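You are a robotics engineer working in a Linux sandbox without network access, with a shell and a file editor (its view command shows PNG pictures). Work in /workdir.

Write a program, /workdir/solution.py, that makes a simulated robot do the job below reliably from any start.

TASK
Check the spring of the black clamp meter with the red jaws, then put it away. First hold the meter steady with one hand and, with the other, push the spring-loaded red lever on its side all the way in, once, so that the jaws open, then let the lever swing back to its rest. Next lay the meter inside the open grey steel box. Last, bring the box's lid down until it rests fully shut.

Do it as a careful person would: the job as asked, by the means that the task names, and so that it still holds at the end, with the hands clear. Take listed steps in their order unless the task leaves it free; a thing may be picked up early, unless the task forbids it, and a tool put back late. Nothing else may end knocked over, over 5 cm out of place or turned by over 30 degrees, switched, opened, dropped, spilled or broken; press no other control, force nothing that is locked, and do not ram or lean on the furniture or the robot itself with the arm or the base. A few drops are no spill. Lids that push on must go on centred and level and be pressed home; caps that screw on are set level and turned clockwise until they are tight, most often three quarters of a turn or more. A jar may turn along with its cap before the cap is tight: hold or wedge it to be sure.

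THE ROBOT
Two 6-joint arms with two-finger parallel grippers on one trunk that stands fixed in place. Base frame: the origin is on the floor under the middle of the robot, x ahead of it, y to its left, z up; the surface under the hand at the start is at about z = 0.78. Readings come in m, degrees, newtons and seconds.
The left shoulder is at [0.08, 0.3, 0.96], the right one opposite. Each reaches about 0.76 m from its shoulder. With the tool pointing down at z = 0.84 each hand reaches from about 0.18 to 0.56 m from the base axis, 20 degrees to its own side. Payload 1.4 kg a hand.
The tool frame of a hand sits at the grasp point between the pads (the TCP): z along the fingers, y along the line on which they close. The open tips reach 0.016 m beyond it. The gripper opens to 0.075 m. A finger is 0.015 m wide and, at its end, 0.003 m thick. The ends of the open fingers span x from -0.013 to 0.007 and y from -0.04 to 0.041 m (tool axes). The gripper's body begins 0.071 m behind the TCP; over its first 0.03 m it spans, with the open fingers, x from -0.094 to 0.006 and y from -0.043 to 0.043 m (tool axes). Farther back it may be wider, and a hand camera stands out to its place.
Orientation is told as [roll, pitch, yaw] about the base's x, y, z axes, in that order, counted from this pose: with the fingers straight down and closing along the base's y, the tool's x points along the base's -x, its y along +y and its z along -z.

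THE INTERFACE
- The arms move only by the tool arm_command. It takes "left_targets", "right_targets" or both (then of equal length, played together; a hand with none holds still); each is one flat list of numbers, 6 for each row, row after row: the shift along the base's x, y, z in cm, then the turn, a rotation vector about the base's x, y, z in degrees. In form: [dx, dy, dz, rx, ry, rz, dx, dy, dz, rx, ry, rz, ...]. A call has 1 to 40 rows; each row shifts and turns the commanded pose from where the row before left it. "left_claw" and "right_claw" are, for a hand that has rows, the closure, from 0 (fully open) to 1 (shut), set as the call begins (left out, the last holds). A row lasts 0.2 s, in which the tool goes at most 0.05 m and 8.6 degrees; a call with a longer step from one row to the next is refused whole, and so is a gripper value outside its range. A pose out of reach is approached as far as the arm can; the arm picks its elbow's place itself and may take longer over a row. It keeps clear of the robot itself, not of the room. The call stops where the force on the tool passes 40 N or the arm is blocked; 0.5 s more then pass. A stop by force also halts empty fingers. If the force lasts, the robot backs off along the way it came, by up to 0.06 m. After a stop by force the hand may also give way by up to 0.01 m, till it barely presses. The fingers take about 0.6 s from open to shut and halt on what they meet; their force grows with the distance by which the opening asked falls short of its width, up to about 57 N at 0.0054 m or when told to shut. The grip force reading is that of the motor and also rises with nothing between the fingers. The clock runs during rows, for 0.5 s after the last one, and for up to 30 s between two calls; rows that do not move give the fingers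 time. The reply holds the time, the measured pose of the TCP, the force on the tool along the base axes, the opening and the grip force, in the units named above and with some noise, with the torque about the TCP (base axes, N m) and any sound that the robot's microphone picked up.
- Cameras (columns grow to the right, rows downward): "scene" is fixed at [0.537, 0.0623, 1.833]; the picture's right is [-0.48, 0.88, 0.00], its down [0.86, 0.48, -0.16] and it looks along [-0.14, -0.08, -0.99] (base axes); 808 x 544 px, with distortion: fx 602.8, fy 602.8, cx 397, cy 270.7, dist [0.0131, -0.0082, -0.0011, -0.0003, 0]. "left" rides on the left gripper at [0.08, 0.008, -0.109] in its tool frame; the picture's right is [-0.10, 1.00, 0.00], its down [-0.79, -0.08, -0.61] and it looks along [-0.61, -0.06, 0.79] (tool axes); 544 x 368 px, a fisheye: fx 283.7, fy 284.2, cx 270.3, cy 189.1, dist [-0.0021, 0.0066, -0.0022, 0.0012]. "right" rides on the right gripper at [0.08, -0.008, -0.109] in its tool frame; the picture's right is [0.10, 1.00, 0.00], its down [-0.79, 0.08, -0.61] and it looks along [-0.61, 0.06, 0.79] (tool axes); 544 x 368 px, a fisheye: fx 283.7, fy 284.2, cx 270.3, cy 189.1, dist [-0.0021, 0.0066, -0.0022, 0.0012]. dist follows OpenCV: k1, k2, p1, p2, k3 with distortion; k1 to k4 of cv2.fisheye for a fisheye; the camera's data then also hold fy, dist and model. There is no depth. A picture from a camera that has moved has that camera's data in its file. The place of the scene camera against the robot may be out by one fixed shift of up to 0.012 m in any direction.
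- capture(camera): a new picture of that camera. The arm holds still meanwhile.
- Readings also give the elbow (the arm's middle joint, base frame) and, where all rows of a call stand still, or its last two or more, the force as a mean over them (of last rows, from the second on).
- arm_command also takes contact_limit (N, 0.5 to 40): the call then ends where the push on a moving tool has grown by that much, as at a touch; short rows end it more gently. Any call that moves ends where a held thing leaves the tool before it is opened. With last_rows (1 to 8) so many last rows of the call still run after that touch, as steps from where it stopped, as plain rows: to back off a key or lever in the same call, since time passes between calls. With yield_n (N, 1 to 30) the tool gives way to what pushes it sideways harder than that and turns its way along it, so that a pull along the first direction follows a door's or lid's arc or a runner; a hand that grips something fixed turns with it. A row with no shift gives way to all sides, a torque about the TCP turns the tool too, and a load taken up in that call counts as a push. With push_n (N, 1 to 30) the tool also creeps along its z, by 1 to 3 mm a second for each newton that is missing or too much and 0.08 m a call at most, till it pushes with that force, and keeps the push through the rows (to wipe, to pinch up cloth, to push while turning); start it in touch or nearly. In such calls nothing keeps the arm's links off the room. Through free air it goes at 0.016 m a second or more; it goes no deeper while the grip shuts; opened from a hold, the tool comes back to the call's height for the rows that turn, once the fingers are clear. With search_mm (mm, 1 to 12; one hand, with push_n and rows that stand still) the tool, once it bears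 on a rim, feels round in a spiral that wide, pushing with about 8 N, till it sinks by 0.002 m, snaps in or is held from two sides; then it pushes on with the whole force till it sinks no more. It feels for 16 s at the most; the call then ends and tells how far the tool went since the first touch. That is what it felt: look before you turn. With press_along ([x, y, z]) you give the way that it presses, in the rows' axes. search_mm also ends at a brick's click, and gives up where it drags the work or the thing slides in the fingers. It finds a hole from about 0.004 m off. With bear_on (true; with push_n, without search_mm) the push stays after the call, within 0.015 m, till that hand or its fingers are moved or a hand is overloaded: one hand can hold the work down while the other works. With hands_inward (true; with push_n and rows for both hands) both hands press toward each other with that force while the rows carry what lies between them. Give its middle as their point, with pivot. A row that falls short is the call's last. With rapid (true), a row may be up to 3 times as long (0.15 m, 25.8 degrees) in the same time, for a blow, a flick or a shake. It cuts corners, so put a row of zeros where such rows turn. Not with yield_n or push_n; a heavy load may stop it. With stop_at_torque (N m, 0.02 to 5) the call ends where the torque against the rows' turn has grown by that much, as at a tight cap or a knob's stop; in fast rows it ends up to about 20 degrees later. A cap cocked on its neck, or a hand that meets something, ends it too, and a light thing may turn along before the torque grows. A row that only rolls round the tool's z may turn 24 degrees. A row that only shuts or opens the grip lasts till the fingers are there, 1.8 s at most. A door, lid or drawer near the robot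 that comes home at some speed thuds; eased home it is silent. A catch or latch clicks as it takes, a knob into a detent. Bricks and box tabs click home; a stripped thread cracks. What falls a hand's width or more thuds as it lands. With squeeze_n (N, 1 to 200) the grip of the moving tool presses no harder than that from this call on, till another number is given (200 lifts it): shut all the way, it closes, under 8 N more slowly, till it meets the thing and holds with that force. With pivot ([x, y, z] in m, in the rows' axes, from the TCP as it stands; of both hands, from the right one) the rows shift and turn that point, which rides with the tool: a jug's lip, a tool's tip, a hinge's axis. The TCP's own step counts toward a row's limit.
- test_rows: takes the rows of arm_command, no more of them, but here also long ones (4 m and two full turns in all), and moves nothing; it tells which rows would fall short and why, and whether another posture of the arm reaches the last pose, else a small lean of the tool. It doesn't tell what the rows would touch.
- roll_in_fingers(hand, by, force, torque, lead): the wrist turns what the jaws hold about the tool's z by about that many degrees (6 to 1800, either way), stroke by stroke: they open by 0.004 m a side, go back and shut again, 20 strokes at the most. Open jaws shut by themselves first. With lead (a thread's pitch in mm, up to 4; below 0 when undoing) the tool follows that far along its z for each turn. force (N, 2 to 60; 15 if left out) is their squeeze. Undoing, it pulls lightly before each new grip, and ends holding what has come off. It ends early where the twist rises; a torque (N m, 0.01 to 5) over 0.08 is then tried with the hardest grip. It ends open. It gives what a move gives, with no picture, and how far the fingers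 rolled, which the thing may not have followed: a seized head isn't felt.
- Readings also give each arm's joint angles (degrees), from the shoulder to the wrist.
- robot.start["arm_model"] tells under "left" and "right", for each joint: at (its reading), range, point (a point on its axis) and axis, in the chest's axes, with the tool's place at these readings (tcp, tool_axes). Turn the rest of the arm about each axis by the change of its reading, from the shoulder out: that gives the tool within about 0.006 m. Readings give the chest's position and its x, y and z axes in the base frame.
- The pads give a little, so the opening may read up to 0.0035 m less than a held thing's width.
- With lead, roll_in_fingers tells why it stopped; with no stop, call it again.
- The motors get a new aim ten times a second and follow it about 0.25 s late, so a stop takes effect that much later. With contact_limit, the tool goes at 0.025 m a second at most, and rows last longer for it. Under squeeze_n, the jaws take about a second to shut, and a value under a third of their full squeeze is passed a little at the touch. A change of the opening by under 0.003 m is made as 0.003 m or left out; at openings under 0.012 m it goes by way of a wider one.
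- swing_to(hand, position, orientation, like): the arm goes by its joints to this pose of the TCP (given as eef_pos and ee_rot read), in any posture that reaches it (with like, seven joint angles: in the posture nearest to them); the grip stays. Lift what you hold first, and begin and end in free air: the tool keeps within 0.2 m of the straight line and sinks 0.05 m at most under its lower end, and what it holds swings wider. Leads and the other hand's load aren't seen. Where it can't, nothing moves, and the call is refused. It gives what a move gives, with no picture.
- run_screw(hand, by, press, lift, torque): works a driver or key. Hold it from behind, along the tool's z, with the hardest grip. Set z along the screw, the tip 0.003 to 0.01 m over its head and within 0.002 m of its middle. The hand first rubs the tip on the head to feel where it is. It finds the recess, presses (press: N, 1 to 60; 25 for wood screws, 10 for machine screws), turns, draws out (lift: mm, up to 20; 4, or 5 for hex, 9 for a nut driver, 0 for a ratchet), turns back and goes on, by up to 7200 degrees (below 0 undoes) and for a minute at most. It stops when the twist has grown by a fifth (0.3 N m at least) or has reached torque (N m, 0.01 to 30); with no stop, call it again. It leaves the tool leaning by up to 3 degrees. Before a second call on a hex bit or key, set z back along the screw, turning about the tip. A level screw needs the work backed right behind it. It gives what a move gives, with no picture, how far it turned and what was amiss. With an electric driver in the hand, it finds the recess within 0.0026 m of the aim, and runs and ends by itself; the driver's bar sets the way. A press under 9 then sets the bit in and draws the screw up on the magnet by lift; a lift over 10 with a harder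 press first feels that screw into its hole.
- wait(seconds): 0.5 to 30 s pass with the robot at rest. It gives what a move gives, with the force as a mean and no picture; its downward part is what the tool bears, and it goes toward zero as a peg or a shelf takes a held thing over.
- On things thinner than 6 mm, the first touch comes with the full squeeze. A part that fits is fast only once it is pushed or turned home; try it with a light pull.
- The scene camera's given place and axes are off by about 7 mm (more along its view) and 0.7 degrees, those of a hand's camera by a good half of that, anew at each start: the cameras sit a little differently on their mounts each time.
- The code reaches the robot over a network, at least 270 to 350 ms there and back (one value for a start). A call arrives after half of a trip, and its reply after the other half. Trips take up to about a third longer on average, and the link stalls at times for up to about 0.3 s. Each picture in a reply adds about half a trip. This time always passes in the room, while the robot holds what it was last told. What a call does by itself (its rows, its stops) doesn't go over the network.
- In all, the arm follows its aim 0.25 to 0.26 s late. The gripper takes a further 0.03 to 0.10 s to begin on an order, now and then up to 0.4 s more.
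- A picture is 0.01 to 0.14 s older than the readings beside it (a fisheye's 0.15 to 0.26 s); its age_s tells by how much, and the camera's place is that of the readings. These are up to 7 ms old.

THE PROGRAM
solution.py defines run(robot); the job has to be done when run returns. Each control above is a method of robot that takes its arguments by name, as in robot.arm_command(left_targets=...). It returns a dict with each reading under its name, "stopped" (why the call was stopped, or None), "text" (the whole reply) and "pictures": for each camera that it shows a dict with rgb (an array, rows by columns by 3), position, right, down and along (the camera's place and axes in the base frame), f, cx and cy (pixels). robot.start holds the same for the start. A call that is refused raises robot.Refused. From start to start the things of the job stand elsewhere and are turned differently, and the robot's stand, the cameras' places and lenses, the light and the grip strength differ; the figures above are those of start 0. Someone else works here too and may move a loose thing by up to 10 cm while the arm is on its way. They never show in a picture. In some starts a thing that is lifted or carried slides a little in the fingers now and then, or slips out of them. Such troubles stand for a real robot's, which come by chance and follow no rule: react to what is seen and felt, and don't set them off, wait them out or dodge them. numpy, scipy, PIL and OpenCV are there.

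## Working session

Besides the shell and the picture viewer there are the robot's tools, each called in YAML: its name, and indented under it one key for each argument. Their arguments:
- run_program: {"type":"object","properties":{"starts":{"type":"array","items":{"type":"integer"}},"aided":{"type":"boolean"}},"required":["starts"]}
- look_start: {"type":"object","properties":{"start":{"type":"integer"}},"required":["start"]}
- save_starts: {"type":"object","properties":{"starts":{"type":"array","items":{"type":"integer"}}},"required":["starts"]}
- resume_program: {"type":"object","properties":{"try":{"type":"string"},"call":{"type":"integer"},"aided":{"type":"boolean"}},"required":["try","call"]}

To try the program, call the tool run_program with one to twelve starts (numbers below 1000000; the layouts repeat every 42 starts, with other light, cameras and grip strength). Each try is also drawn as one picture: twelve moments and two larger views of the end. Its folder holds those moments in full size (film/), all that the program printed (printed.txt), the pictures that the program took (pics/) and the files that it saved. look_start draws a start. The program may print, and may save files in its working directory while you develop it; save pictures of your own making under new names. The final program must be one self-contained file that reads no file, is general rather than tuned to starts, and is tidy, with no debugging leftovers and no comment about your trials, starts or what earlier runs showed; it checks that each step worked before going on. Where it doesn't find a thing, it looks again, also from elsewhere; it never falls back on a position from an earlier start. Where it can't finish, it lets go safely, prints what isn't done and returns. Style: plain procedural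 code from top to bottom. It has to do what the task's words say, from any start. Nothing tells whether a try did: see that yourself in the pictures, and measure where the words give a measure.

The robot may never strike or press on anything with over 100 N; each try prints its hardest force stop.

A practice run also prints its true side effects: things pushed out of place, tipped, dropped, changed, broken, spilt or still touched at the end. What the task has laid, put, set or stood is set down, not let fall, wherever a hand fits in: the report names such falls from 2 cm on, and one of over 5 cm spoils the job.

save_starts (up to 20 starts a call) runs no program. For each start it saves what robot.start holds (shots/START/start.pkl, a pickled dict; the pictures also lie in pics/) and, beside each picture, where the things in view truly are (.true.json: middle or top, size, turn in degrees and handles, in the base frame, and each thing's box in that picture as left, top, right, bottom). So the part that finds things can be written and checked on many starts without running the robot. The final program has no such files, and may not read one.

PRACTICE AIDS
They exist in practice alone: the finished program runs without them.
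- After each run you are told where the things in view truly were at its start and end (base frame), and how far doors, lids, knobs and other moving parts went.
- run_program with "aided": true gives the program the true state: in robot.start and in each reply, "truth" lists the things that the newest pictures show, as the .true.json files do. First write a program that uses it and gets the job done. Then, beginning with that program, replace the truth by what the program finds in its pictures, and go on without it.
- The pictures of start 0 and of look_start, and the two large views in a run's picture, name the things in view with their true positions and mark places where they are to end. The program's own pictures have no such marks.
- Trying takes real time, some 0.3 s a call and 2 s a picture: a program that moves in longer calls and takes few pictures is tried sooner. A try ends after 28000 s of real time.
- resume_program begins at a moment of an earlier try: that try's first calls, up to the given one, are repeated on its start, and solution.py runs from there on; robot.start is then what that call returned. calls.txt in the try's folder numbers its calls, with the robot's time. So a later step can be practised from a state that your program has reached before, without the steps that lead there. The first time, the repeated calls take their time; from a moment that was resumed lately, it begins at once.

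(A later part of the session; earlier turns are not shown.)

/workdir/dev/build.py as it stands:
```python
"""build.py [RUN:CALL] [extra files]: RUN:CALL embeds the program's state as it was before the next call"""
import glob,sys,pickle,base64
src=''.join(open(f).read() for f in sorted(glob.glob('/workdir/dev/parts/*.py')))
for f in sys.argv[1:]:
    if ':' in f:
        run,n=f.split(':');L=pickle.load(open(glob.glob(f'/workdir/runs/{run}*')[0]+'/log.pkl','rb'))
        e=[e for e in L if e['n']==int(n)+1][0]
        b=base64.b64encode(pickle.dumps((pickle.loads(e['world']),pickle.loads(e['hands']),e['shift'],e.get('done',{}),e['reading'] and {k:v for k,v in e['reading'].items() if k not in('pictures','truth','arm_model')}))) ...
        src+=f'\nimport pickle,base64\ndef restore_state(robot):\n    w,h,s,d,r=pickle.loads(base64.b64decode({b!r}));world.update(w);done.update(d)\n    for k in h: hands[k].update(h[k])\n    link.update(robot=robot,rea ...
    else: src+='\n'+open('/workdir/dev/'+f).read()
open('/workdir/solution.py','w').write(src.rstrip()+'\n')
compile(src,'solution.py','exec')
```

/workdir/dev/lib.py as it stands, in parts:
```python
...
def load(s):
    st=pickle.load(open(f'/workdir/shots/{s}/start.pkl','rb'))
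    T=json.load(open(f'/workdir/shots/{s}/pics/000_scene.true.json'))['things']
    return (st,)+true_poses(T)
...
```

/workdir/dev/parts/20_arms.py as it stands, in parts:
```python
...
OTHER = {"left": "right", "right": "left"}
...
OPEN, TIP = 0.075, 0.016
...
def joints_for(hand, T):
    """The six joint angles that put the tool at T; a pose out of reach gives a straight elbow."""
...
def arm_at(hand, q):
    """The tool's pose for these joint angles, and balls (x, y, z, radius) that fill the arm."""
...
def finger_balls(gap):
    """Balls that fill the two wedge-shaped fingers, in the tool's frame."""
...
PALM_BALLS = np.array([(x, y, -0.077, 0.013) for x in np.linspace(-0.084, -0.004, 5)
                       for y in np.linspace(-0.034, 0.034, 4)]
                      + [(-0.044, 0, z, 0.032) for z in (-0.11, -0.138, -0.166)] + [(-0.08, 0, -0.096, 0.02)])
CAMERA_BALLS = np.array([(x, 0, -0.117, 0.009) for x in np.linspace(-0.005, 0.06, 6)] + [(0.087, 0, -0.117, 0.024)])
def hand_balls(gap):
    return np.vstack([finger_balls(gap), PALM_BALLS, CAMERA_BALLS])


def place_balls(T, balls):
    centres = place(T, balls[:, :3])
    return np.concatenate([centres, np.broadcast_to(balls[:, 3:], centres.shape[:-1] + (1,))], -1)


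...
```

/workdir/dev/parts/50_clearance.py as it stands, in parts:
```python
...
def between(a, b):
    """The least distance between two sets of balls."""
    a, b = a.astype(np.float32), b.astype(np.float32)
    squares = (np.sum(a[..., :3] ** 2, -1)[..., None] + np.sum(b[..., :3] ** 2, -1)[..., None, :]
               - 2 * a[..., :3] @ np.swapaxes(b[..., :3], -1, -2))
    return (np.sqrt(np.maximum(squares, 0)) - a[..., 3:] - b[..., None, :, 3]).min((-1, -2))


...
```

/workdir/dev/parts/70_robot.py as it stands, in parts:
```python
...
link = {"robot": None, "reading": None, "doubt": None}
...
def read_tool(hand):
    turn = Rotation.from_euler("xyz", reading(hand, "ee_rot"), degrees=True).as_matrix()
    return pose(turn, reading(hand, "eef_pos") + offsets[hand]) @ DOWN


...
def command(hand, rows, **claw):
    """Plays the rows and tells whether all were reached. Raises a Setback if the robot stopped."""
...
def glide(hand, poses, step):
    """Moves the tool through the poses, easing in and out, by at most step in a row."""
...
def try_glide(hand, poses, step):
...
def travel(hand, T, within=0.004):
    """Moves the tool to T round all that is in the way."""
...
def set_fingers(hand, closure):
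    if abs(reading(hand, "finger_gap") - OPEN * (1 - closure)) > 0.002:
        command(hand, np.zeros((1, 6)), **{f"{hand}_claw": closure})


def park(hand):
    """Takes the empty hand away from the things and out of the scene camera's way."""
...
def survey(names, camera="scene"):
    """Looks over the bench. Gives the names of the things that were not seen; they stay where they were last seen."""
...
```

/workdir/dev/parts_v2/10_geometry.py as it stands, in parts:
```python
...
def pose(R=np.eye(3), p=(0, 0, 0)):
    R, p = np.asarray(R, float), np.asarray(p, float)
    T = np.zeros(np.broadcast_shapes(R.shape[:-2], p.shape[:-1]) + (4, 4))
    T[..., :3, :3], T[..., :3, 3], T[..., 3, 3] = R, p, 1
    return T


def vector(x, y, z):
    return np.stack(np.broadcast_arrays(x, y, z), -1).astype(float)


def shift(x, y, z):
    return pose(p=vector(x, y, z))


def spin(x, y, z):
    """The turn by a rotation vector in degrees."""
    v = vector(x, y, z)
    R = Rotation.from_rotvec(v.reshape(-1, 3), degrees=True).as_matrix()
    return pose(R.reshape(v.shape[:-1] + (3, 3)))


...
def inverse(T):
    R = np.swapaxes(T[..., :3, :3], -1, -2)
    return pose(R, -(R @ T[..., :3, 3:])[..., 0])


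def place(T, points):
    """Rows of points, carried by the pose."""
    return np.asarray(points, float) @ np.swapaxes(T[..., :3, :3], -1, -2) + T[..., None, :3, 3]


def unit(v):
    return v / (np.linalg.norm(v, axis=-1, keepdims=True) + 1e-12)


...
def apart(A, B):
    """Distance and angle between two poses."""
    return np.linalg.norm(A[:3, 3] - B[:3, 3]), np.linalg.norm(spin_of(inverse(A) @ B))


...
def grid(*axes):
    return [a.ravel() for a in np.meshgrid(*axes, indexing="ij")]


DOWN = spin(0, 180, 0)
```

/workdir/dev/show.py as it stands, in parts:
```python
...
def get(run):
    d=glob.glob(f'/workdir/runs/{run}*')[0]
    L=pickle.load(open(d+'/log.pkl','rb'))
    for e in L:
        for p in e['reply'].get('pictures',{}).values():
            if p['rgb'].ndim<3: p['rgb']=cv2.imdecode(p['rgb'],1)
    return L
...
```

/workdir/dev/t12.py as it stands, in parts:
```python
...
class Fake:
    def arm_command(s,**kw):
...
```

```bash
cd /workdir/dev; cat > t32.py <<'EOF'
from lib import *
rec=pickle.load(open('/workdir/view/rec.pkl','rb'))
np.set_printoptions(precision=0,suppress=True,linewidth=220)
def parts(h,T,gap):
    arm=arm_at(h,joints_for(h,T))[1]
    return dict(fing=place_balls(T,finger_balls(gap)),palm=place_balls(T,PALM_BALLS[:20]),body=place_balls(T,PALM_BALLS[20:]),stalk=place_balls(T,CAMERA_BALLS[:-1]),cam=place_balls(T,CAMERA_BALLS[-1:]),wrist=arm[11:],fore=arm[5:11],upper=arm[:5])
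stop=np.array([r['stop'] for r in rec])
for a,b in (('ap','ao'),('ap','ro')):
    A=[parts(r['p'],r[a],0) for r in rec];B=[parts(OTHER[r['p']],r[b],0.06) for r in rec];G={}
    for i in A[0]:
        for j in A[0]:
            G[i,j]=1000*np.array([between(x[i],y[j]) for x,y in zip(A,B)])
    print(a,b,'non-stop minima',{i+'-'+j:round(g[~stop].min()) for (i,j),g in G.items() if g[~stop].min()<10})
    for k in np.flatnonzero(stop):
        o=sorted((g[k],g[~stop].min(),i,j) for (i,j),g in G.items() if g[k]<15)
        print(' ',rec[k]['run'],rec[k]['n'],' '.join('%s-%s %.0f(%.0f)'%(i,j,v,m) for v,m,i,j in o[:8]))
EOF
python t32.py
```

```text
ap ao non-stop minima {'fing-palm': 9, 'fing-body': 7, 'fing-stalk': -23, 'fing-cam': -37, 'palm-body': 10, 'palm-stalk': -14, 'palm-cam': -34, 'body-stalk': 2, 'body-cam': -29, 'stalk-cam': 1, 'cam-wrist': 10, 'cam-fore': 6, 'wrist-cam': -2, 'wrist-fore': -15}
  019_start17 138 cam-fore 10(6)
  019_start28 119 fing-cam -15(-37) fing-stalk -4(-23) palm-cam 1(-34) wrist-fore 3(-15)
  022_start0 86 fing-cam -26(-37) palm-cam -18(-34) body-cam -2(-29) fing-stalk 3(-23) palm-stalk 15(-14)
  022_start17 85 fing-stalk -9(-23) fing-cam -7(-37) palm-cam -4(-34) wrist-fore 7(-15)
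  022_start28 93 fing-cam -28(-37) fing-stalk -13(-23) palm-cam -8(-34)
  022_start28 157 fing-cam -31(-37) palm-cam -20(-34) fing-stalk -3(-23) palm-stalk 7(-14) body-cam 11(-29)
  023_start0 132 palm-cam -29(-34) fing-cam -15(-37) body-cam -3(-29) palm-stalk 6(-14) fing-stalk 11(-23)
  023_start28 92 fing-cam -23(-37) palm-cam -14(-34) fing-stalk -14(-23)
  023_start28 178 fing-cam -25(-37) fing-stalk -16(-23) palm-cam -13(-34) body-cam 1(-29) wrist-fore 13(-15) palm-stalk 14(-14)
  023_start28 249 fing-cam -27(-37) palm-cam -19(-34) fing-stalk -13(-23) body-cam 2(-29) wrist-fore 3(-15) palm-stalk 10(-14)
  023_start7 93 palm-cam -27(-34) fing-cam -9(-37) body-cam -9(-29) palm-stalk -2(-14) fing-stalk 11(-23)
ap ro non-stop minima {'fing-fing': 8, 'fing-stalk': -16, 'fing-cam': -34, 'palm-fing': 4, 'palm-stalk': -6, 'palm-cam': -33, 'body-stalk': 7, 'body-cam': -18, 'stalk-cam': -19, 'cam-body': 1, 'cam-cam': -9, 'cam-wrist': -4, 'wrist-cam': 4}
  019_start17 138 cam-wrist -4(-4) cam-body 5(1) palm-fing 6(4)
  019_start28 119 fing-cam -36(-34) palm-cam -15(-33) fing-stalk -8(-16) body-cam 9(-18)
  022_start0 86 palm-cam -25(-33) fing-cam -5(-34) body-cam 7(-18) palm-stalk 15(-6)
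  022_start17 85 fing-cam -24(-34) fing-stalk -12(-16) palm-cam -5(-33)
  022_start28 93 fing-cam -31(-34) palm-cam -14(-33) fing-stalk 1(-16) palm-stalk 14(-6)
  022_start28 157 palm-cam -19(-33) fing-cam -14(-34) fing-stalk 8(-16) palm-stalk 8(-6)
  023_start0 132 palm-cam -10(-33) body-cam 3(-18) fing-cam 13(-34)
  023_start28 92 fing-cam -19(-34) palm-cam -16(-33) fing-stalk -5(-16) palm-stalk 7(-6)
  023_start28 178 palm-cam -23(-33) fing-cam -21(-34) body-cam 3(-18) fing-stalk 4(-16) palm-stalk 6(-6)
  023_start28 249 fing-cam -28(-34) palm-cam -25(-33) fing-stalk -15(-16) body-cam 2(-18) palm-stalk 6(-6)
  023_start7 93 palm-cam -20(-33) body-cam -5(-18) fing-cam 6(-34) palm-stalk 7(-6)
```

```bash
cd /workdir/dev; cat > t35.py <<'EOF'
from lib import *
rec=pickle.load(open('/workdir/view/rec.pkl','rb'))
rec=[r for r in rec if not(r['stop'] and r['mover']!=r['p']) and r['p']=='left' and (apart(r['ap'],r['rp'])[0]>0.035)]
np.set_printoptions(precision=0,suppress=True,linewidth=220)
stop=np.array([r['stop'] for r in rec]);print(len(rec),stop.sum())
P=vector(*grid(np.arange(-0.1,0.16,0.005),np.arange(-0.06,0.061,0.005),np.arange(-0.2,0.02,0.005)))
for a,b in (('ap','ao'),('ap','ro')):
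  for nm,balls in (('fing+palm',np.vstack([finger_balls(0),PALM_BALLS])),('fing',finger_balls(0)),('palm',PALM_BALLS)):
    G=[]
    for r in rec:
        B=place_balls(inverse(r[b])@r[a],balls).astype(np.float32)
        G.append((np.sqrt(np.maximum((P**2).sum(1)[:,None].astype(np.float32)+(B[:,:3]**2).sum(1)-2*P.astype(np.float32)@B[:,:3].T,0))-B[:,3]).min(1))
    G=1000*np.array(G)
    S=G[stop];N=G[~stop]
    thr=np.median(S,0)
    cost=np.maximum(S-thr,0).sum(0)+np.maximum(thr-N,0).sum(0)/3
    for k in np.argsort(cost)[:2]: print(a,b,nm,'%.0f'%cost[k],1000*P[k],S[:,k],np.sort(N[:,k])[:10])
EOF
python t35.py
```

```text
343 10
ap ao fing+palm 65 [  90.   -0. -135.] [-8. -8.  7. -5. -4.  5.  2. -4. -3.  9.] [-12. -12.  -9.  -8.  -8.  -8.  -8.  -8.  -7.  -7.]
ap ao fing+palm 67 [  85.   -0. -135.] [ -4.  -4.   3. -10.  -6.   5.   1.  -5.  -2.   9.] [-9. -9. -9. -9. -8. -8. -8. -8. -8. -7.]
ap ao fing 109 [ 70. -10. -95.] [27. -1. 30. -3. -1.  4. -1.  0.  4. -2.] [-6. -6. -5. -5. -5. -5. -4. -4. -4. -4.]
ap ao fing 111 [  85.    5. -120.] [ 7. -1. 14. -3. -6. 12. -3. -3. -4. 18.] [-12. -11. -11. -10. -10.  -8.  -8.  -7.  -7.  -7.]
ap ao palm 85 [ 125.  -20. -185.] [19. 35. 46. 33. 53. 34. 46. 25. 33. 31.] [22. 23. 25. 26. 26. 27. 28. 28. 29. 29.]
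ap ao palm 85 [ 130.  -30. -195.] [31. 44. 59. 45. 67. 42. 58. 37. 42. 41.] [34. 36. 36. 36. 36. 36. 39. 40. 40. 40.]
ap ro fing+palm 38 [ 60. -60. -70.] [16. 23. 25. 29. 38. 30. 38. 33. 13. 29.] [19. 19. 24. 25. 25. 25. 27. 28. 28. 29.]
ap ro fing+palm 39 [ 60. -60. -65.] [15. 20. 26. 27. 35. 29. 36. 30. 11. 28.] [17. 17. 22. 22. 22. 23. 25. 25. 25. 25.]
ap ro fing 38 [ 60. -60. -70.] [16. 23. 25. 29. 38. 30. 38. 33. 13. 29.] [19. 19. 24. 25. 25. 25. 27. 28. 28. 29.]
ap ro fing 39 [ 60. -60. -65.] [15. 20. 26. 27. 35. 29. 36. 30. 11. 28.] [17. 17. 22. 22. 22. 23. 25. 25. 25. 25.]
ap ro palm 66 [ 110.   20. -120.] [-4.  5.  1. -3.  7. 11.  8.  1.  1. -2.] [-7. -5. -5. -5. -4. -4. -4. -3. -2. -2.]
ap ro palm 73 [ 130.  -10. -180.] [38. 59. 49. 45. 64. 53. 58. 45. 46. 44.] [39. 39. 39. 39. 40. 40. 42. 42. 43. 44.]
```

```bash
cd /workdir/dev; cat > exp13.py <<'EOF'
np.set_printoptions(precision=1,suppress=True,linewidth=200)
def run(robot):
    link.update(robot=robot, reading=robot.start)
    survey(["box","meter"]);park('left')
    h='left'
    glide('right',[shift(0.48,-0.22,0.85)@spin(0,0,-13)@DOWN],0.02)
    R=pose(Rotation.from_euler('xyz',[-39.6,-2.8,37.1],degrees=True).as_matrix())@DOWN
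    set_fingers(h,1)
    def trial(tag,target,way):
        way=unit(np.array(way,float));p=place(read_tool('right'),[target])[0]
        T=shift(*(p-0.085*way))@R
        travel(h,T);out=[];p0=read_tool('right')
        for k in range(22):
            t=link['reading']['t']
            try: ok=command(h,np.r_[0.4*way,0,0,0][None])
            except Setback as e: ok=False
            g=between(place_balls(read_tool(h),hand_balls(0)),place_balls(read_tool('right'),hand_balls(OPEN)))
            out.append('%.0f/%.1f'%(1000*g,1000*apart(p0,read_tool('right'))[0]))
            if not ok or apart(p0,read_tool('right'))[0]>0.004: break
        print(tag,'dt %.1f'%(link['reading']['t']-t),' '.join(out[-9:]),[l[:150] for l in link['reading']['text'].split('\n') if 'reach' in l or 'stopped' in l])
        try_glide(h,[T],0.01)
    trial('cam',(0.087,0,-0.117),(0,-1,0))
    trial('cam',(0.087,0,-0.117),(-0.3,-0.7,0.6))
    trial('stalk',(0.04,0,-0.117),(0,-1,0))
    trial('palm',(-0.03,0,-0.09),(0,-1,0))
EOF
python build.py exp13.py
```

```text
(no output)
```

run_program:
  starts: [3]
  aided: true

```text
start 3: the program ran to its end; ended at 117 s after 88 calls; force stops 0; side effects: none; picture: runs/029_start3/film.png
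truly, at the start (base frame, m): clamp meter middle [0.543, -0.211, 0.795], turned -119.0 degrees; clamp meter jaw lever middle [0.498, -0.238, 0.795], turned to -0.0 degrees (shut 0.0, open 24.0); cash box top [0.533, 0.058, 0.784], turned -50.0 degrees; cash box lid middle [0.632, 0.142, 0.914], turned to 105.0 degrees (shut 0.0, open 105.0); cash box middle [0.533, 0.058, 0.806], turned -50.0 degrees; bit case latch middle [0.742, -0.411, 0.825], turned to -0.0 degrees (shut 0.0, open 100.0); inner red case latch middle [0.791, 0.426, 0.864], turned to 0.0 degrees (shut 0.0, open 110.0)
truly, at the end (base frame, m): clamp meter middle [0.543, -0.211, 0.795], turned -119.0 degrees; clamp meter jaw lever middle [0.498, -0.238, 0.795], turned to -0.0 degrees (shut 0.0, open 24.0); cash box top [0.533, 0.058, 0.784], turned -50.0 degrees; cash box lid middle [0.632, 0.142, 0.914], turned to 105.0 degrees (shut 0.0, open 105.0); cash box middle [0.533, 0.058, 0.806], turned -50.0 degrees; bit case latch middle [0.742, -0.411, 0.825], turned to -0.0 degrees (shut 0.0, open 100.0); bit case lid middle [0.864, -0.397, 0.835], turned to -0.0 degrees (shut 0.0, open 100.0); wooden bit case middle [0.86, -0.398, 0.804], turned -83.0 degrees
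truly, parts that move: clamp meter jaw lever turns from 0 (shut) to 24 (open) degrees: -0 at the start, -0 to -0 on the way, -0 at the end; cash box lid turns from 0 (shut) to 105 (open) degrees: 105 at the start, 105 to 105 on the way, 105 at the end; bit case latch turns from 0 (shut) to 100 (open) degrees: -0 at the start, -0 to -0 on the way, -0 at the end; inner red case latch turns from 0 (shut) to 110 (open) degrees: 0 at the start, 0 to 0 on the way, 0 at the end; bit case lid turns from 0 (shut) to 100 (open) degrees: -0 at the start, -0 to -0 on the way, -0 at the end
cam dt 1.1 -7/0.5 -11/0.5 -14/0.5 -16/0.5 -16/0.2 -16/0.5 -17/1.1 -18/2.7 -18/4.3 []
cam dt 1.1 -7/0.8 -10/0.9 -13/0.9 -14/1.0 -15/1.0 -16/1.1 -16/1.2 -16/1.8 -17/2.4 []
stalk dt 1.1 10/0.7 6/0.7 2/0.8 -2/0.8 -4/0.8 -4/0.9 -5/1.0 -5/2.1 -5/3.5 []
palm dt 1.1 11/0.1 10/0.2 8/0.2 8/0.3 5/0.5 2/0.5 -2/0.6 -1/0.4 -1/0.4 ['left hand out of reach, approached as far as the arm can: row 1 (row 1: the arm is stretched; short by 0.005 m and 0.0 degrees)']
```

```bash
cd /workdir/dev; cat > t36.py <<'EOF'
from show import *
for run in sys.argv[1:]:
    L=get(run);t=0;ref=[]
    for e in L:
        r=e['reply']
        if e['name']=='arm_command':
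            n=len(list(e['kw'].values())[0])//6
            if r['stopped'] and 'blocked' in r['stopped']: print(run,e['n'],n,r['stopped'][:17],'extra %.2f'%(r['t']-t-0.2*n),'after',prev,'typical %.2f'%np.median(ref))
            else: ref.append(r['t']-t-0.2*n)
        t=r.get('t',t);prev=e['name']
EOF
python t36.py 019_start{17,28} 022_start{0,17,28} 023_start{0,28,7}; grep -h "blocked" ../runs/0[01]*/printed.txt | cut -c1-150 | head -20
```

```text
019_start17 138 2 stopped in row 2  extra 1.80 after capture typical 1.20
019_start28 119 4 stopped in row 4  extra 1.30 after arm_command typical 1.30
022_start0 86 3 stopped in row 3  extra 1.40 after arm_command typical 1.00
022_start17 85 4 stopped in row 4  extra 1.30 after arm_command typical 0.80
022_start28 93 4 stopped in row 4  extra 1.40 after arm_command typical 0.90
022_start28 157 4 stopped in row 4  extra 1.30 after arm_command typical 0.90
023_start0 132 1 stopped in row 1  extra 3.50 after capture typical 1.00
023_start28 92 1 stopped in row 1  extra 1.30 after arm_command typical 0.95
023_start28 178 1 stopped in row 1  extra 1.30 after arm_command typical 0.90
023_start28 249 1 stopped in row 1  extra 3.10 after capture typical 0.90
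023_start7 93 1 stopped in row 1  extra 1.40 after arm_command typical 0.90
Setback: the left hand was stopped (stopped in row 7 (left hand): the arm was blocked; the commanded pose is now the measured one)
Setback: the left hand was stopped (stopped in row 7 (left hand): the arm was blocked; the commanded pose is now the measured one)
Setback: the left hand was stopped (stopped in row 7 (left hand): the arm was blocked; the commanded pose is now the measured one)
```

```bash
cd /workdir/dev; cat > t37.py <<'EOF'
from lib import *
rec=pickle.load(open('/workdir/view/rec.pkl','rb'))
np.set_printoptions(precision=0,suppress=True,linewidth=220)
rows=[]
for b in rec:
    if b['mover']==b['p']:
        lag=1000*(b['ap']-b['rp'])[:3,3];F=np.array(b['F']);u=unit(F);d=np.linalg.norm(lag)
        if d>50: rows.append((b['stop'],b['run'][:3]+b['run'][9:],b['n'],lag,F,np.linalg.norm(lag-u*(lag@u)),-F@lag/d,b['rp'][:3,:3].T@lag))
for r in sorted(rows,key=lambda r:-r[5])[:14]: print(*r[:5],'%.0f %.1f'%r[5:7],r[7])
print()
for r in rows:
    if r[0]: print(*r[:5],'%.0f %.1f'%r[5:7],r[7])
print('tool-frame extremes OK',np.min([r[7] for r in rows if not r[0]],0),np.max([r[7] for r in rows if not r[0]],0))
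EOF
python t37.py
```

```text
False 02217 76 [ -6. -43.  56.] [ 9. -3. -3.] 70 1.4 [ 27. -59. -28.]
False 02317 99 [-52. -60.  28.] [-3. 17.  0.] 68 10.2 [ 75. -34. -16.]
False 0233 104 [-40. -49.  38.] [13. -4. -2.] 68 5.5 [ 60. -35. -25.]
False 0190 124 [-56. -46.  26.] [-2. 17.  1.] 67 8.5 [ 74.  -4. -19.]
False 0233 94 [-46. -62.  43.] [-1. 17. -0.] 65 11.4 [ 72. -44. -26.]
False 0230 127 [-60. -47.  22.] [15. -5. -2.] 65 9.3 [ 74.  -4. -26.]
False 02217 72 [ -3. -40.  50.] [ 9. -4. -3.] 65 -0.2 [ 23. -55. -24.]
False 02317 112 [-52. -53.  25.] [17. -2. -0.] 63 10.1 [ 71. -28. -16.]
False 0233 90 [-40. -56.  39.] [-3. 15. -1.] 62 9.5 [ 63. -41. -24.]
False 02217 80 [-13. -50.  60.] [-6. 14. -2.] 61 9.5 [ 37. -62. -31.]
False 0230 125 [-55. -45.  22.] [-2. 17. -2.] 61 9.6 [ 70.  -5. -25.]
False 0190 121 [-55. -41.  20.] [-1. 16.  1.] 61 8.1 [ 69.   2. -17.]
False 02317 92 [-45. -54.  27.] [-2. 15.  1.] 60 9.2 [ 66. -32. -15.]
False 02317 97 [-49. -57.  28.] [-0. 14.  1.] 59 9.1 [ 71. -33. -15.]

True 01928 119 [-21. -47.  52.] [-4. 14. -2.] 58 8.8 [ 43. -54. -26.]
True 0220 86 [-39. -48.  47.] [ 2.  9. -3.] 41 8.0 [ 66. -28. -28.]
True 02217 85 [-17. -54.  64.] [-2. 10. -3.] 55 8.5 [ 42. -66. -35.]
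True 02228 93 [-19. -41.  46.] [-2. 10.  1.] 56 5.3 [ 38. -47. -24.]
True 02228 157 [-33. -35.  29.] [-3. 13.  0.] 50 6.0 [ 49. -24. -14.]
True 0230 132 [-65. -49.  23.] [12. -0. -1.] 53 9.0 [ 80.  -3. -29.]
True 02328 92 [ -1. -38.  44.] [-7. 15.  0.] 48 9.4 [ 22. -52. -16.]
True 02328 178 [-36. -45.  31.] [-2. 13. -1.] 50 8.4 [ 54. -32. -18.]
True 02328 249 [-30. -52.  47.] [-1. 13. -4.] 47 10.6 [ 53. -49. -25.]
True 0237 93 [-69. -55.  35.] [ 6.  9. -2.] 38 10.2 [ 87. -14. -37.]
tool-frame extremes OK [-18. -62. -35.] [85. 61. 11.]
```

```bash
cd /workdir/dev; cat > exp12.py <<'EOF'
import numpy as np
def run(robot):
    def go(h,rows,tag,**k):
        r=robot.arm_command(**{h+'_targets':[float(v) for v in np.ravel(rows)]},**k)
        print(tag,'t%.1f'%r['t'],(r['stopped'] or '')[:50],np.round(1000*np.array(r['left_eef_pos']),1),r['left_force'],r['left_joint angles'],[l for l in r['text'].split('\n') if 'reach' in l or 'heard' in l])
        return r['stopped']
    for k in range(10):
        if go('left',[[-0.1,-0.4,0.6,-1.2,-0.6,0] if k==0 else [-0.25,-0.35,0.25,-0.6,-0.1,-0.3],np.zeros(6)],'step%d'%k): return
EOF
cp exp12.py ../solution.py
```

```text
(no output)
```

resume_program:
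  try: "023_start28"
  call: 91

```text
start 28: the program ran to its end; ended at 160 s after 1 calls; force stops 0; side effects: clamp meter is still touched; clamp meter jaw is still touched; picture: runs/030_start28/film.png
truly, at the start (base frame, m): clamp meter middle [0.531, -0.108, 0.795], turned -11.0 degrees; clamp meter jaw lever middle [0.571, -0.142, 0.795], turned to -0.0 degrees (shut 0.0, open 24.0); cash box top [0.615, 0.133, 0.784], turned 109.0 degrees; cash box lid middle [0.492, 0.09, 0.914], turned to 105.0 degrees (shut 0.0, open 105.0); cash box middle [0.615, 0.133, 0.806], turned 109.0 degrees; bit case latch middle [0.742, -0.411, 0.825], turned to -0.0 degrees (shut 0.0, open 100.0); inner red case latch middle [0.791, 0.426, 0.864], turned to 0.0 degrees (shut 0.0, open 110.0)
truly, at the end (base frame, m): clamp meter middle [0.443, -0.282, 0.796], turned 166.0 degrees; clamp meter jaw lever middle [0.405, -0.246, 0.795], turned to -0.0 degrees (shut 0.0, open 24.0); cash box top [0.615, 0.133, 0.784], turned 109.0 degrees; cash box lid middle [0.492, 0.09, 0.914], turned to 105.0 degrees (shut 0.0, open 105.0); bit case latch middle [0.742, -0.411, 0.825], turned to -0.0 degrees (shut 0.0, open 100.0); wooden bit case middle [0.86, -0.398, 0.804], turned -83.0 degrees; bit case lid middle [0.864, -0.397, 0.835], turned to -0.0 degrees (shut 0.0, open 100.0); cash box middle [0.615, 0.133, 0.806], turned 109.0 degrees
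truly, parts that move: clamp meter jaw lever turns from 0 (shut) to 24 (open) degrees: -0 at the start, -0 to 22.9 on the way, -0 at the end; cash box lid turns from 0 (shut) to 105 (open) degrees: 105 at the start, 105 to 105 on the way, 105 at the end; bit case latch turns from 0 (shut) to 100 (open) degrees: -0 at the start, -0 to -0 on the way, -0 at the end; inner red case latch turns from 0 (shut) to 110 (open) degrees: 0 at the start, 0 to 0 on the way, 0 at the end; bit case lid turns from 0 (shut) to 100 (open) degrees: -0 at the start, -0 to -0 on the way, -0 at the end
step0 t159.5 stopped in row 2 (left hand): the arm was blocked; [ 446.4 -244.   809.9] [0.4, 0.6, -0.3] [51.3, 70.6, 0.0, 44.2, 26.6, 91.8, 87.4] []
```

```bash
cd /workdir/dev; cat > exp12.py <<'EOF'
import numpy as np
def run(robot):
    def go(h,rows,tag,**k):
        r=robot.arm_command(**{h+'_targets':[float(v) for v in np.ravel(rows)]},**k)
        print(tag,(r['stopped'] or '')[:50],np.round(1000*np.array(r['left_eef_pos']),1),r['left_ee_rot'],r['left_force'],r['left_torque'],[l for l in r['text'].split('\n') if 'reach' in l or 'heard' in l])
        return r['stopped']
    go('left',np.zeros(6),'zero')
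    for k in range(16):
        if go('left',np.array([-0.1,-0.4,0.6,-1.2,-0.6,0])/5,'step%d'%k): return
EOF
cp exp12.py ../solution.py
```

```text
(no output)
```

resume_program:
  try: "023_start28"
  call: 91

```text
start 28: the program ran to its end; ended at 164 s after 5 calls; force stops 0; side effects: clamp meter is still touched; clamp meter jaw is still touched; picture: runs/031_start28/film.png
truly, at the start (base frame, m): clamp meter middle [0.531, -0.108, 0.795], turned -11.0 degrees; clamp meter jaw lever middle [0.571, -0.142, 0.795], turned to -0.0 degrees (shut 0.0, open 24.0); cash box top [0.615, 0.133, 0.784], turned 109.0 degrees; cash box lid middle [0.492, 0.09, 0.914], turned to 105.0 degrees (shut 0.0, open 105.0); cash box middle [0.615, 0.133, 0.806], turned 109.0 degrees; bit case latch middle [0.742, -0.411, 0.825], turned to -0.0 degrees (shut 0.0, open 100.0); inner red case latch middle [0.791, 0.426, 0.864], turned to 0.0 degrees (shut 0.0, open 110.0)
truly, at the end (base frame, m): clamp meter middle [0.444, -0.283, 0.796], turned 166.0 degrees; clamp meter jaw lever middle [0.406, -0.246, 0.795], turned to 0.4 degrees (shut 0.0, open 24.0); cash box top [0.615, 0.133, 0.784], turned 109.0 degrees; cash box lid middle [0.492, 0.09, 0.914], turned to 105.0 degrees (shut 0.0, open 105.0); bit case latch middle [0.742, -0.411, 0.825], turned to -0.0 degrees (shut 0.0, open 100.0); wooden bit case middle [0.86, -0.398, 0.804], turned -83.0 degrees; bit case lid middle [0.864, -0.397, 0.835], turned to -0.0 degrees (shut 0.0, open 100.0); cash box middle [0.615, 0.133, 0.806], turned 109.0 degrees
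truly, parts that move: clamp meter jaw lever turns from 0 (shut) to 24 (open) degrees: -0 at the start, -0 to 22.9 on the way, 0.4 at the end; cash box lid turns from 0 (shut) to 105 (open) degrees: 105 at the start, 105 to 105 on the way, 105 at the end; bit case latch turns from 0 (shut) to 100 (open) degrees: -0 at the start, -0 to -0 on the way, -0 at the end; inner red case latch turns from 0 (shut) to 110 (open) degrees: 0 at the start, 0 to 0 on the way, 0 at the end; bit case lid turns from 0 (shut) to 100 (open) degrees: -0 at the start, -0 to -0 on the way, -0 at the end
zero  [ 445.4 -248.1  813.2] [-39.6, -2.8, 37.1] [-6.4, 13.2, 0.5] [-0.02, 0.0, -0.12] []
step0  [ 445.8 -248.5  812.9] [-39.6, -2.8, 37.3] [-5.6, 14.0, 0.1] [0.08, -0.01, -0.06] []
step1  [ 445.8 -248.6  813.1] [-39.6, -2.8, 37.4] [-5.2, 13.6, 0.3] [0.02, 0.0, -0.16] []
step2  [ 448.7 -249.9  814.4] [-40.1, -3.0, 38.0] [7.7, -3.8, -0.5] [0.22, 0.16, -0.08] []
step3 stopped in row 1 (left hand): the arm was blocked; [ 449.6 -244.6  809.9] [-38.9, -3.4, 38.2] [1.1, -0.3, -0.6] [0.06, 0.05, -0.01] []
```

```bash
cd /workdir/dev; cat > exp12.py <<'EOF'
import numpy as np
def run(robot):
    def go(h,rows,tag,**k):
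        r=robot.arm_command(**{h+'_targets':[float(v) for v in np.ravel(rows)]},**k)
        print(tag,'t%.1f'%r['t'],(r['stopped'] or '')[:50],np.round(1000*np.array(r['left_eef_pos']),1),r['left_ee_rot'],r['left_force'],[l for l in r['text'].split('\n') if not l.startswith(('left_','right_','chest','t:','left joints'))])
        return r['stopped']
    for k in range(9):
        if go('left',[-0.1,-0.4,0.6,-1.2,-0.6,0] if k==0 else [-0.25,-0.35,0.25,-0.6,-0.1,-0.3],'step%d'%k,yield_n=30): return
EOF
cp exp12.py ../solution.py
```

```text
(no output)
```

resume_program:
  try: "023_start28"
  call: 91

```text
start 28: the program ran to its end; ended at 166 s after 7 calls; force stops 0; side effects: clamp meter is still touched; clamp meter jaw is still touched; picture: runs/032_start28/film.png
truly, at the start (base frame, m): clamp meter middle [0.531, -0.108, 0.795], turned -11.0 degrees; clamp meter jaw lever middle [0.571, -0.142, 0.795], turned to -0.0 degrees (shut 0.0, open 24.0); cash box top [0.615, 0.133, 0.784], turned 109.0 degrees; cash box lid middle [0.492, 0.09, 0.914], turned to 105.0 degrees (shut 0.0, open 105.0); cash box middle [0.615, 0.133, 0.806], turned 109.0 degrees; bit case latch middle [0.742, -0.411, 0.825], turned to -0.0 degrees (shut 0.0, open 100.0); inner red case latch middle [0.791, 0.426, 0.864], turned to 0.0 degrees (shut 0.0, open 110.0)
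truly, at the end (base frame, m): clamp meter middle [0.443, -0.284, 0.796], turned 167.0 degrees; clamp meter jaw lever middle [0.406, -0.247, 0.795], turned to 3.1 degrees (shut 0.0, open 24.0); cash box top [0.615, 0.133, 0.784], turned 109.0 degrees; cash box lid middle [0.492, 0.09, 0.914], turned to 105.0 degrees (shut 0.0, open 105.0); bit case latch middle [0.742, -0.411, 0.825], turned to -0.0 degrees (shut 0.0, open 100.0); wooden bit case middle [0.86, -0.398, 0.804], turned -83.0 degrees; bit case lid middle [0.864, -0.397, 0.835], turned to -0.0 degrees (shut 0.0, open 100.0); cash box middle [0.615, 0.133, 0.806], turned 109.0 degrees
truly, parts that move: clamp meter jaw lever turns from 0 (shut) to 24 (open) degrees: -0 at the start, -0 to 22.9 on the way, 3.1 at the end; cash box lid turns from 0 (shut) to 105 (open) degrees: 105 at the start, 105 to 105 on the way, 105 at the end; bit case latch turns from 0 (shut) to 100 (open) degrees: -0 at the start, -0 to -0 on the way, -0 at the end; inner red case latch turns from 0 (shut) to 110 (open) degrees: 0 at the start, 0 to 0 on the way, 0 at the end; bit case lid turns from 0 (shut) to 100 (open) degrees: -0 at the start, -0 to -0 on the way, -0 at the end
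step0 t158.8  [ 446.5 -249.1  813.5] [-39.9, -2.8, 37.8] [-2.7, 9.1, 1.0] []
step1 t159.9  [ 446.9 -249.5  813.5] [-40.0, -3.1, 38.2] [-9.6, 20.3, -0.5] []
step2 t160.9  [ 449.9 -251.3  814.6] [-40.9, -3.2, 38.8] [12.6, -6.6, -2.0] []
step3 t161.9  [ 450.  -251.3  813.7] [-41.0, -3.3, 38.9] [-3.2, 13.1, -0.6] []
step4 t162.9  [ 449.9 -251.6  813.7] [-40.9, -3.4, 39.0] [-6.1, 17.3, -1.4] []
step5 t163.9  [ 450.  -252.3  813.8] [-41.0, -3.4, 39.2] [-7.6, 19.9, -0.1] []
step6 t165.4 stopped in row 1 (left hand): the arm was blocked; [ 451.3 -247.6  810.1] [-39.9, -4.0, 39.9] [0.3, 0.4, -0.9] ['stops so far: 1', 'stopped in row 1 (left hand): the arm was blocked; the commanded pose is now the measured one']
```

```bash
cd /workdir/dev; cat > exp12.py <<'EOF'
import numpy as np
def run(robot):
    def go(h,rows,tag,**k):
        r=robot.arm_command(**{h+'_targets':[float(v) for v in np.ravel(rows)]},**k)
        print(tag,(r['stopped'] or '')[:50],np.round(1000*np.array(r['left_eef_pos']),1),r['left_force'],r['left_torque'])
        return r['stopped']
    go('left',np.zeros(6),'zero')
    for k in range(40):
        if go('left',np.array([-0.1,-0.4,0.6,-1.2,-0.6,0])/(5 if k<3 else 30),'step%d'%k): return
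EOF
cp exp12.py ../solution.py
```

```text
(no output)
```

resume_program:
  try: "023_start28"
  call: 91

```text
start 28: the program ran to its end; ended at 164 s after 5 calls; force stops 0; side effects: clamp meter is still touched; clamp meter jaw is still touched; picture: runs/033_start28/film.png
truly, at the start (base frame, m): clamp meter middle [0.531, -0.108, 0.795], turned -11.0 degrees; clamp meter jaw lever middle [0.571, -0.142, 0.795], turned to -0.0 degrees (shut 0.0, open 24.0); cash box top [0.615, 0.133, 0.784], turned 109.0 degrees; cash box lid middle [0.492, 0.09, 0.914], turned to 105.0 degrees (shut 0.0, open 105.0); cash box middle [0.615, 0.133, 0.806], turned 109.0 degrees; bit case latch middle [0.742, -0.411, 0.825], turned to -0.0 degrees (shut 0.0, open 100.0); inner red case latch middle [0.791, 0.426, 0.864], turned to 0.0 degrees (shut 0.0, open 110.0)
truly, at the end (base frame, m): clamp meter middle [0.444, -0.283, 0.796], turned 166.0 degrees; clamp meter jaw lever middle [0.406, -0.246, 0.795], turned to 0.5 degrees (shut 0.0, open 24.0); cash box top [0.615, 0.133, 0.784], turned 109.0 degrees; cash box lid middle [0.492, 0.09, 0.914], turned to 105.0 degrees (shut 0.0, open 105.0); bit case latch middle [0.742, -0.411, 0.825], turned to -0.0 degrees (shut 0.0, open 100.0); wooden bit case middle [0.86, -0.398, 0.804], turned -83.0 degrees; bit case lid middle [0.864, -0.397, 0.835], turned to -0.0 degrees (shut 0.0, open 100.0); cash box middle [0.615, 0.133, 0.806], turned 109.0 degrees
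truly, parts that move: clamp meter jaw lever turns from 0 (shut) to 24 (open) degrees: -0 at the start, -0 to 22.9 on the way, 0.5 at the end; cash box lid turns from 0 (shut) to 105 (open) degrees: 105 at the start, 105 to 105 on the way, 105 at the end; bit case latch turns from 0 (shut) to 100 (open) degrees: -0 at the start, -0 to -0 on the way, -0 at the end; inner red case latch turns from 0 (shut) to 110 (open) degrees: 0 at the start, 0 to 0 on the way, 0 at the end; bit case lid turns from 0 (shut) to 100 (open) degrees: -0 at the start, -0 to -0 on the way, -0 at the end
zero  [ 445.4 -248.1  813.2] [-6.4, 13.2, 0.5] [-0.02, 0.0, -0.12]
step0  [ 445.8 -248.5  812.9] [-5.6, 14.0, 0.1] [0.08, -0.01, -0.06]
step1  [ 445.8 -248.6  813.1] [-5.2, 13.6, 0.3] [0.02, 0.0, -0.16]
step2  [ 448.7 -249.9  814.4] [7.7, -3.8, -0.5] [0.22, 0.16, -0.08]
step3 stopped in row 1 (left hand): the arm was blocked; [ 449.7 -244.6  809.9] [0.9, 0.0, -0.7] [0.05, 0.06, -0.01]
```

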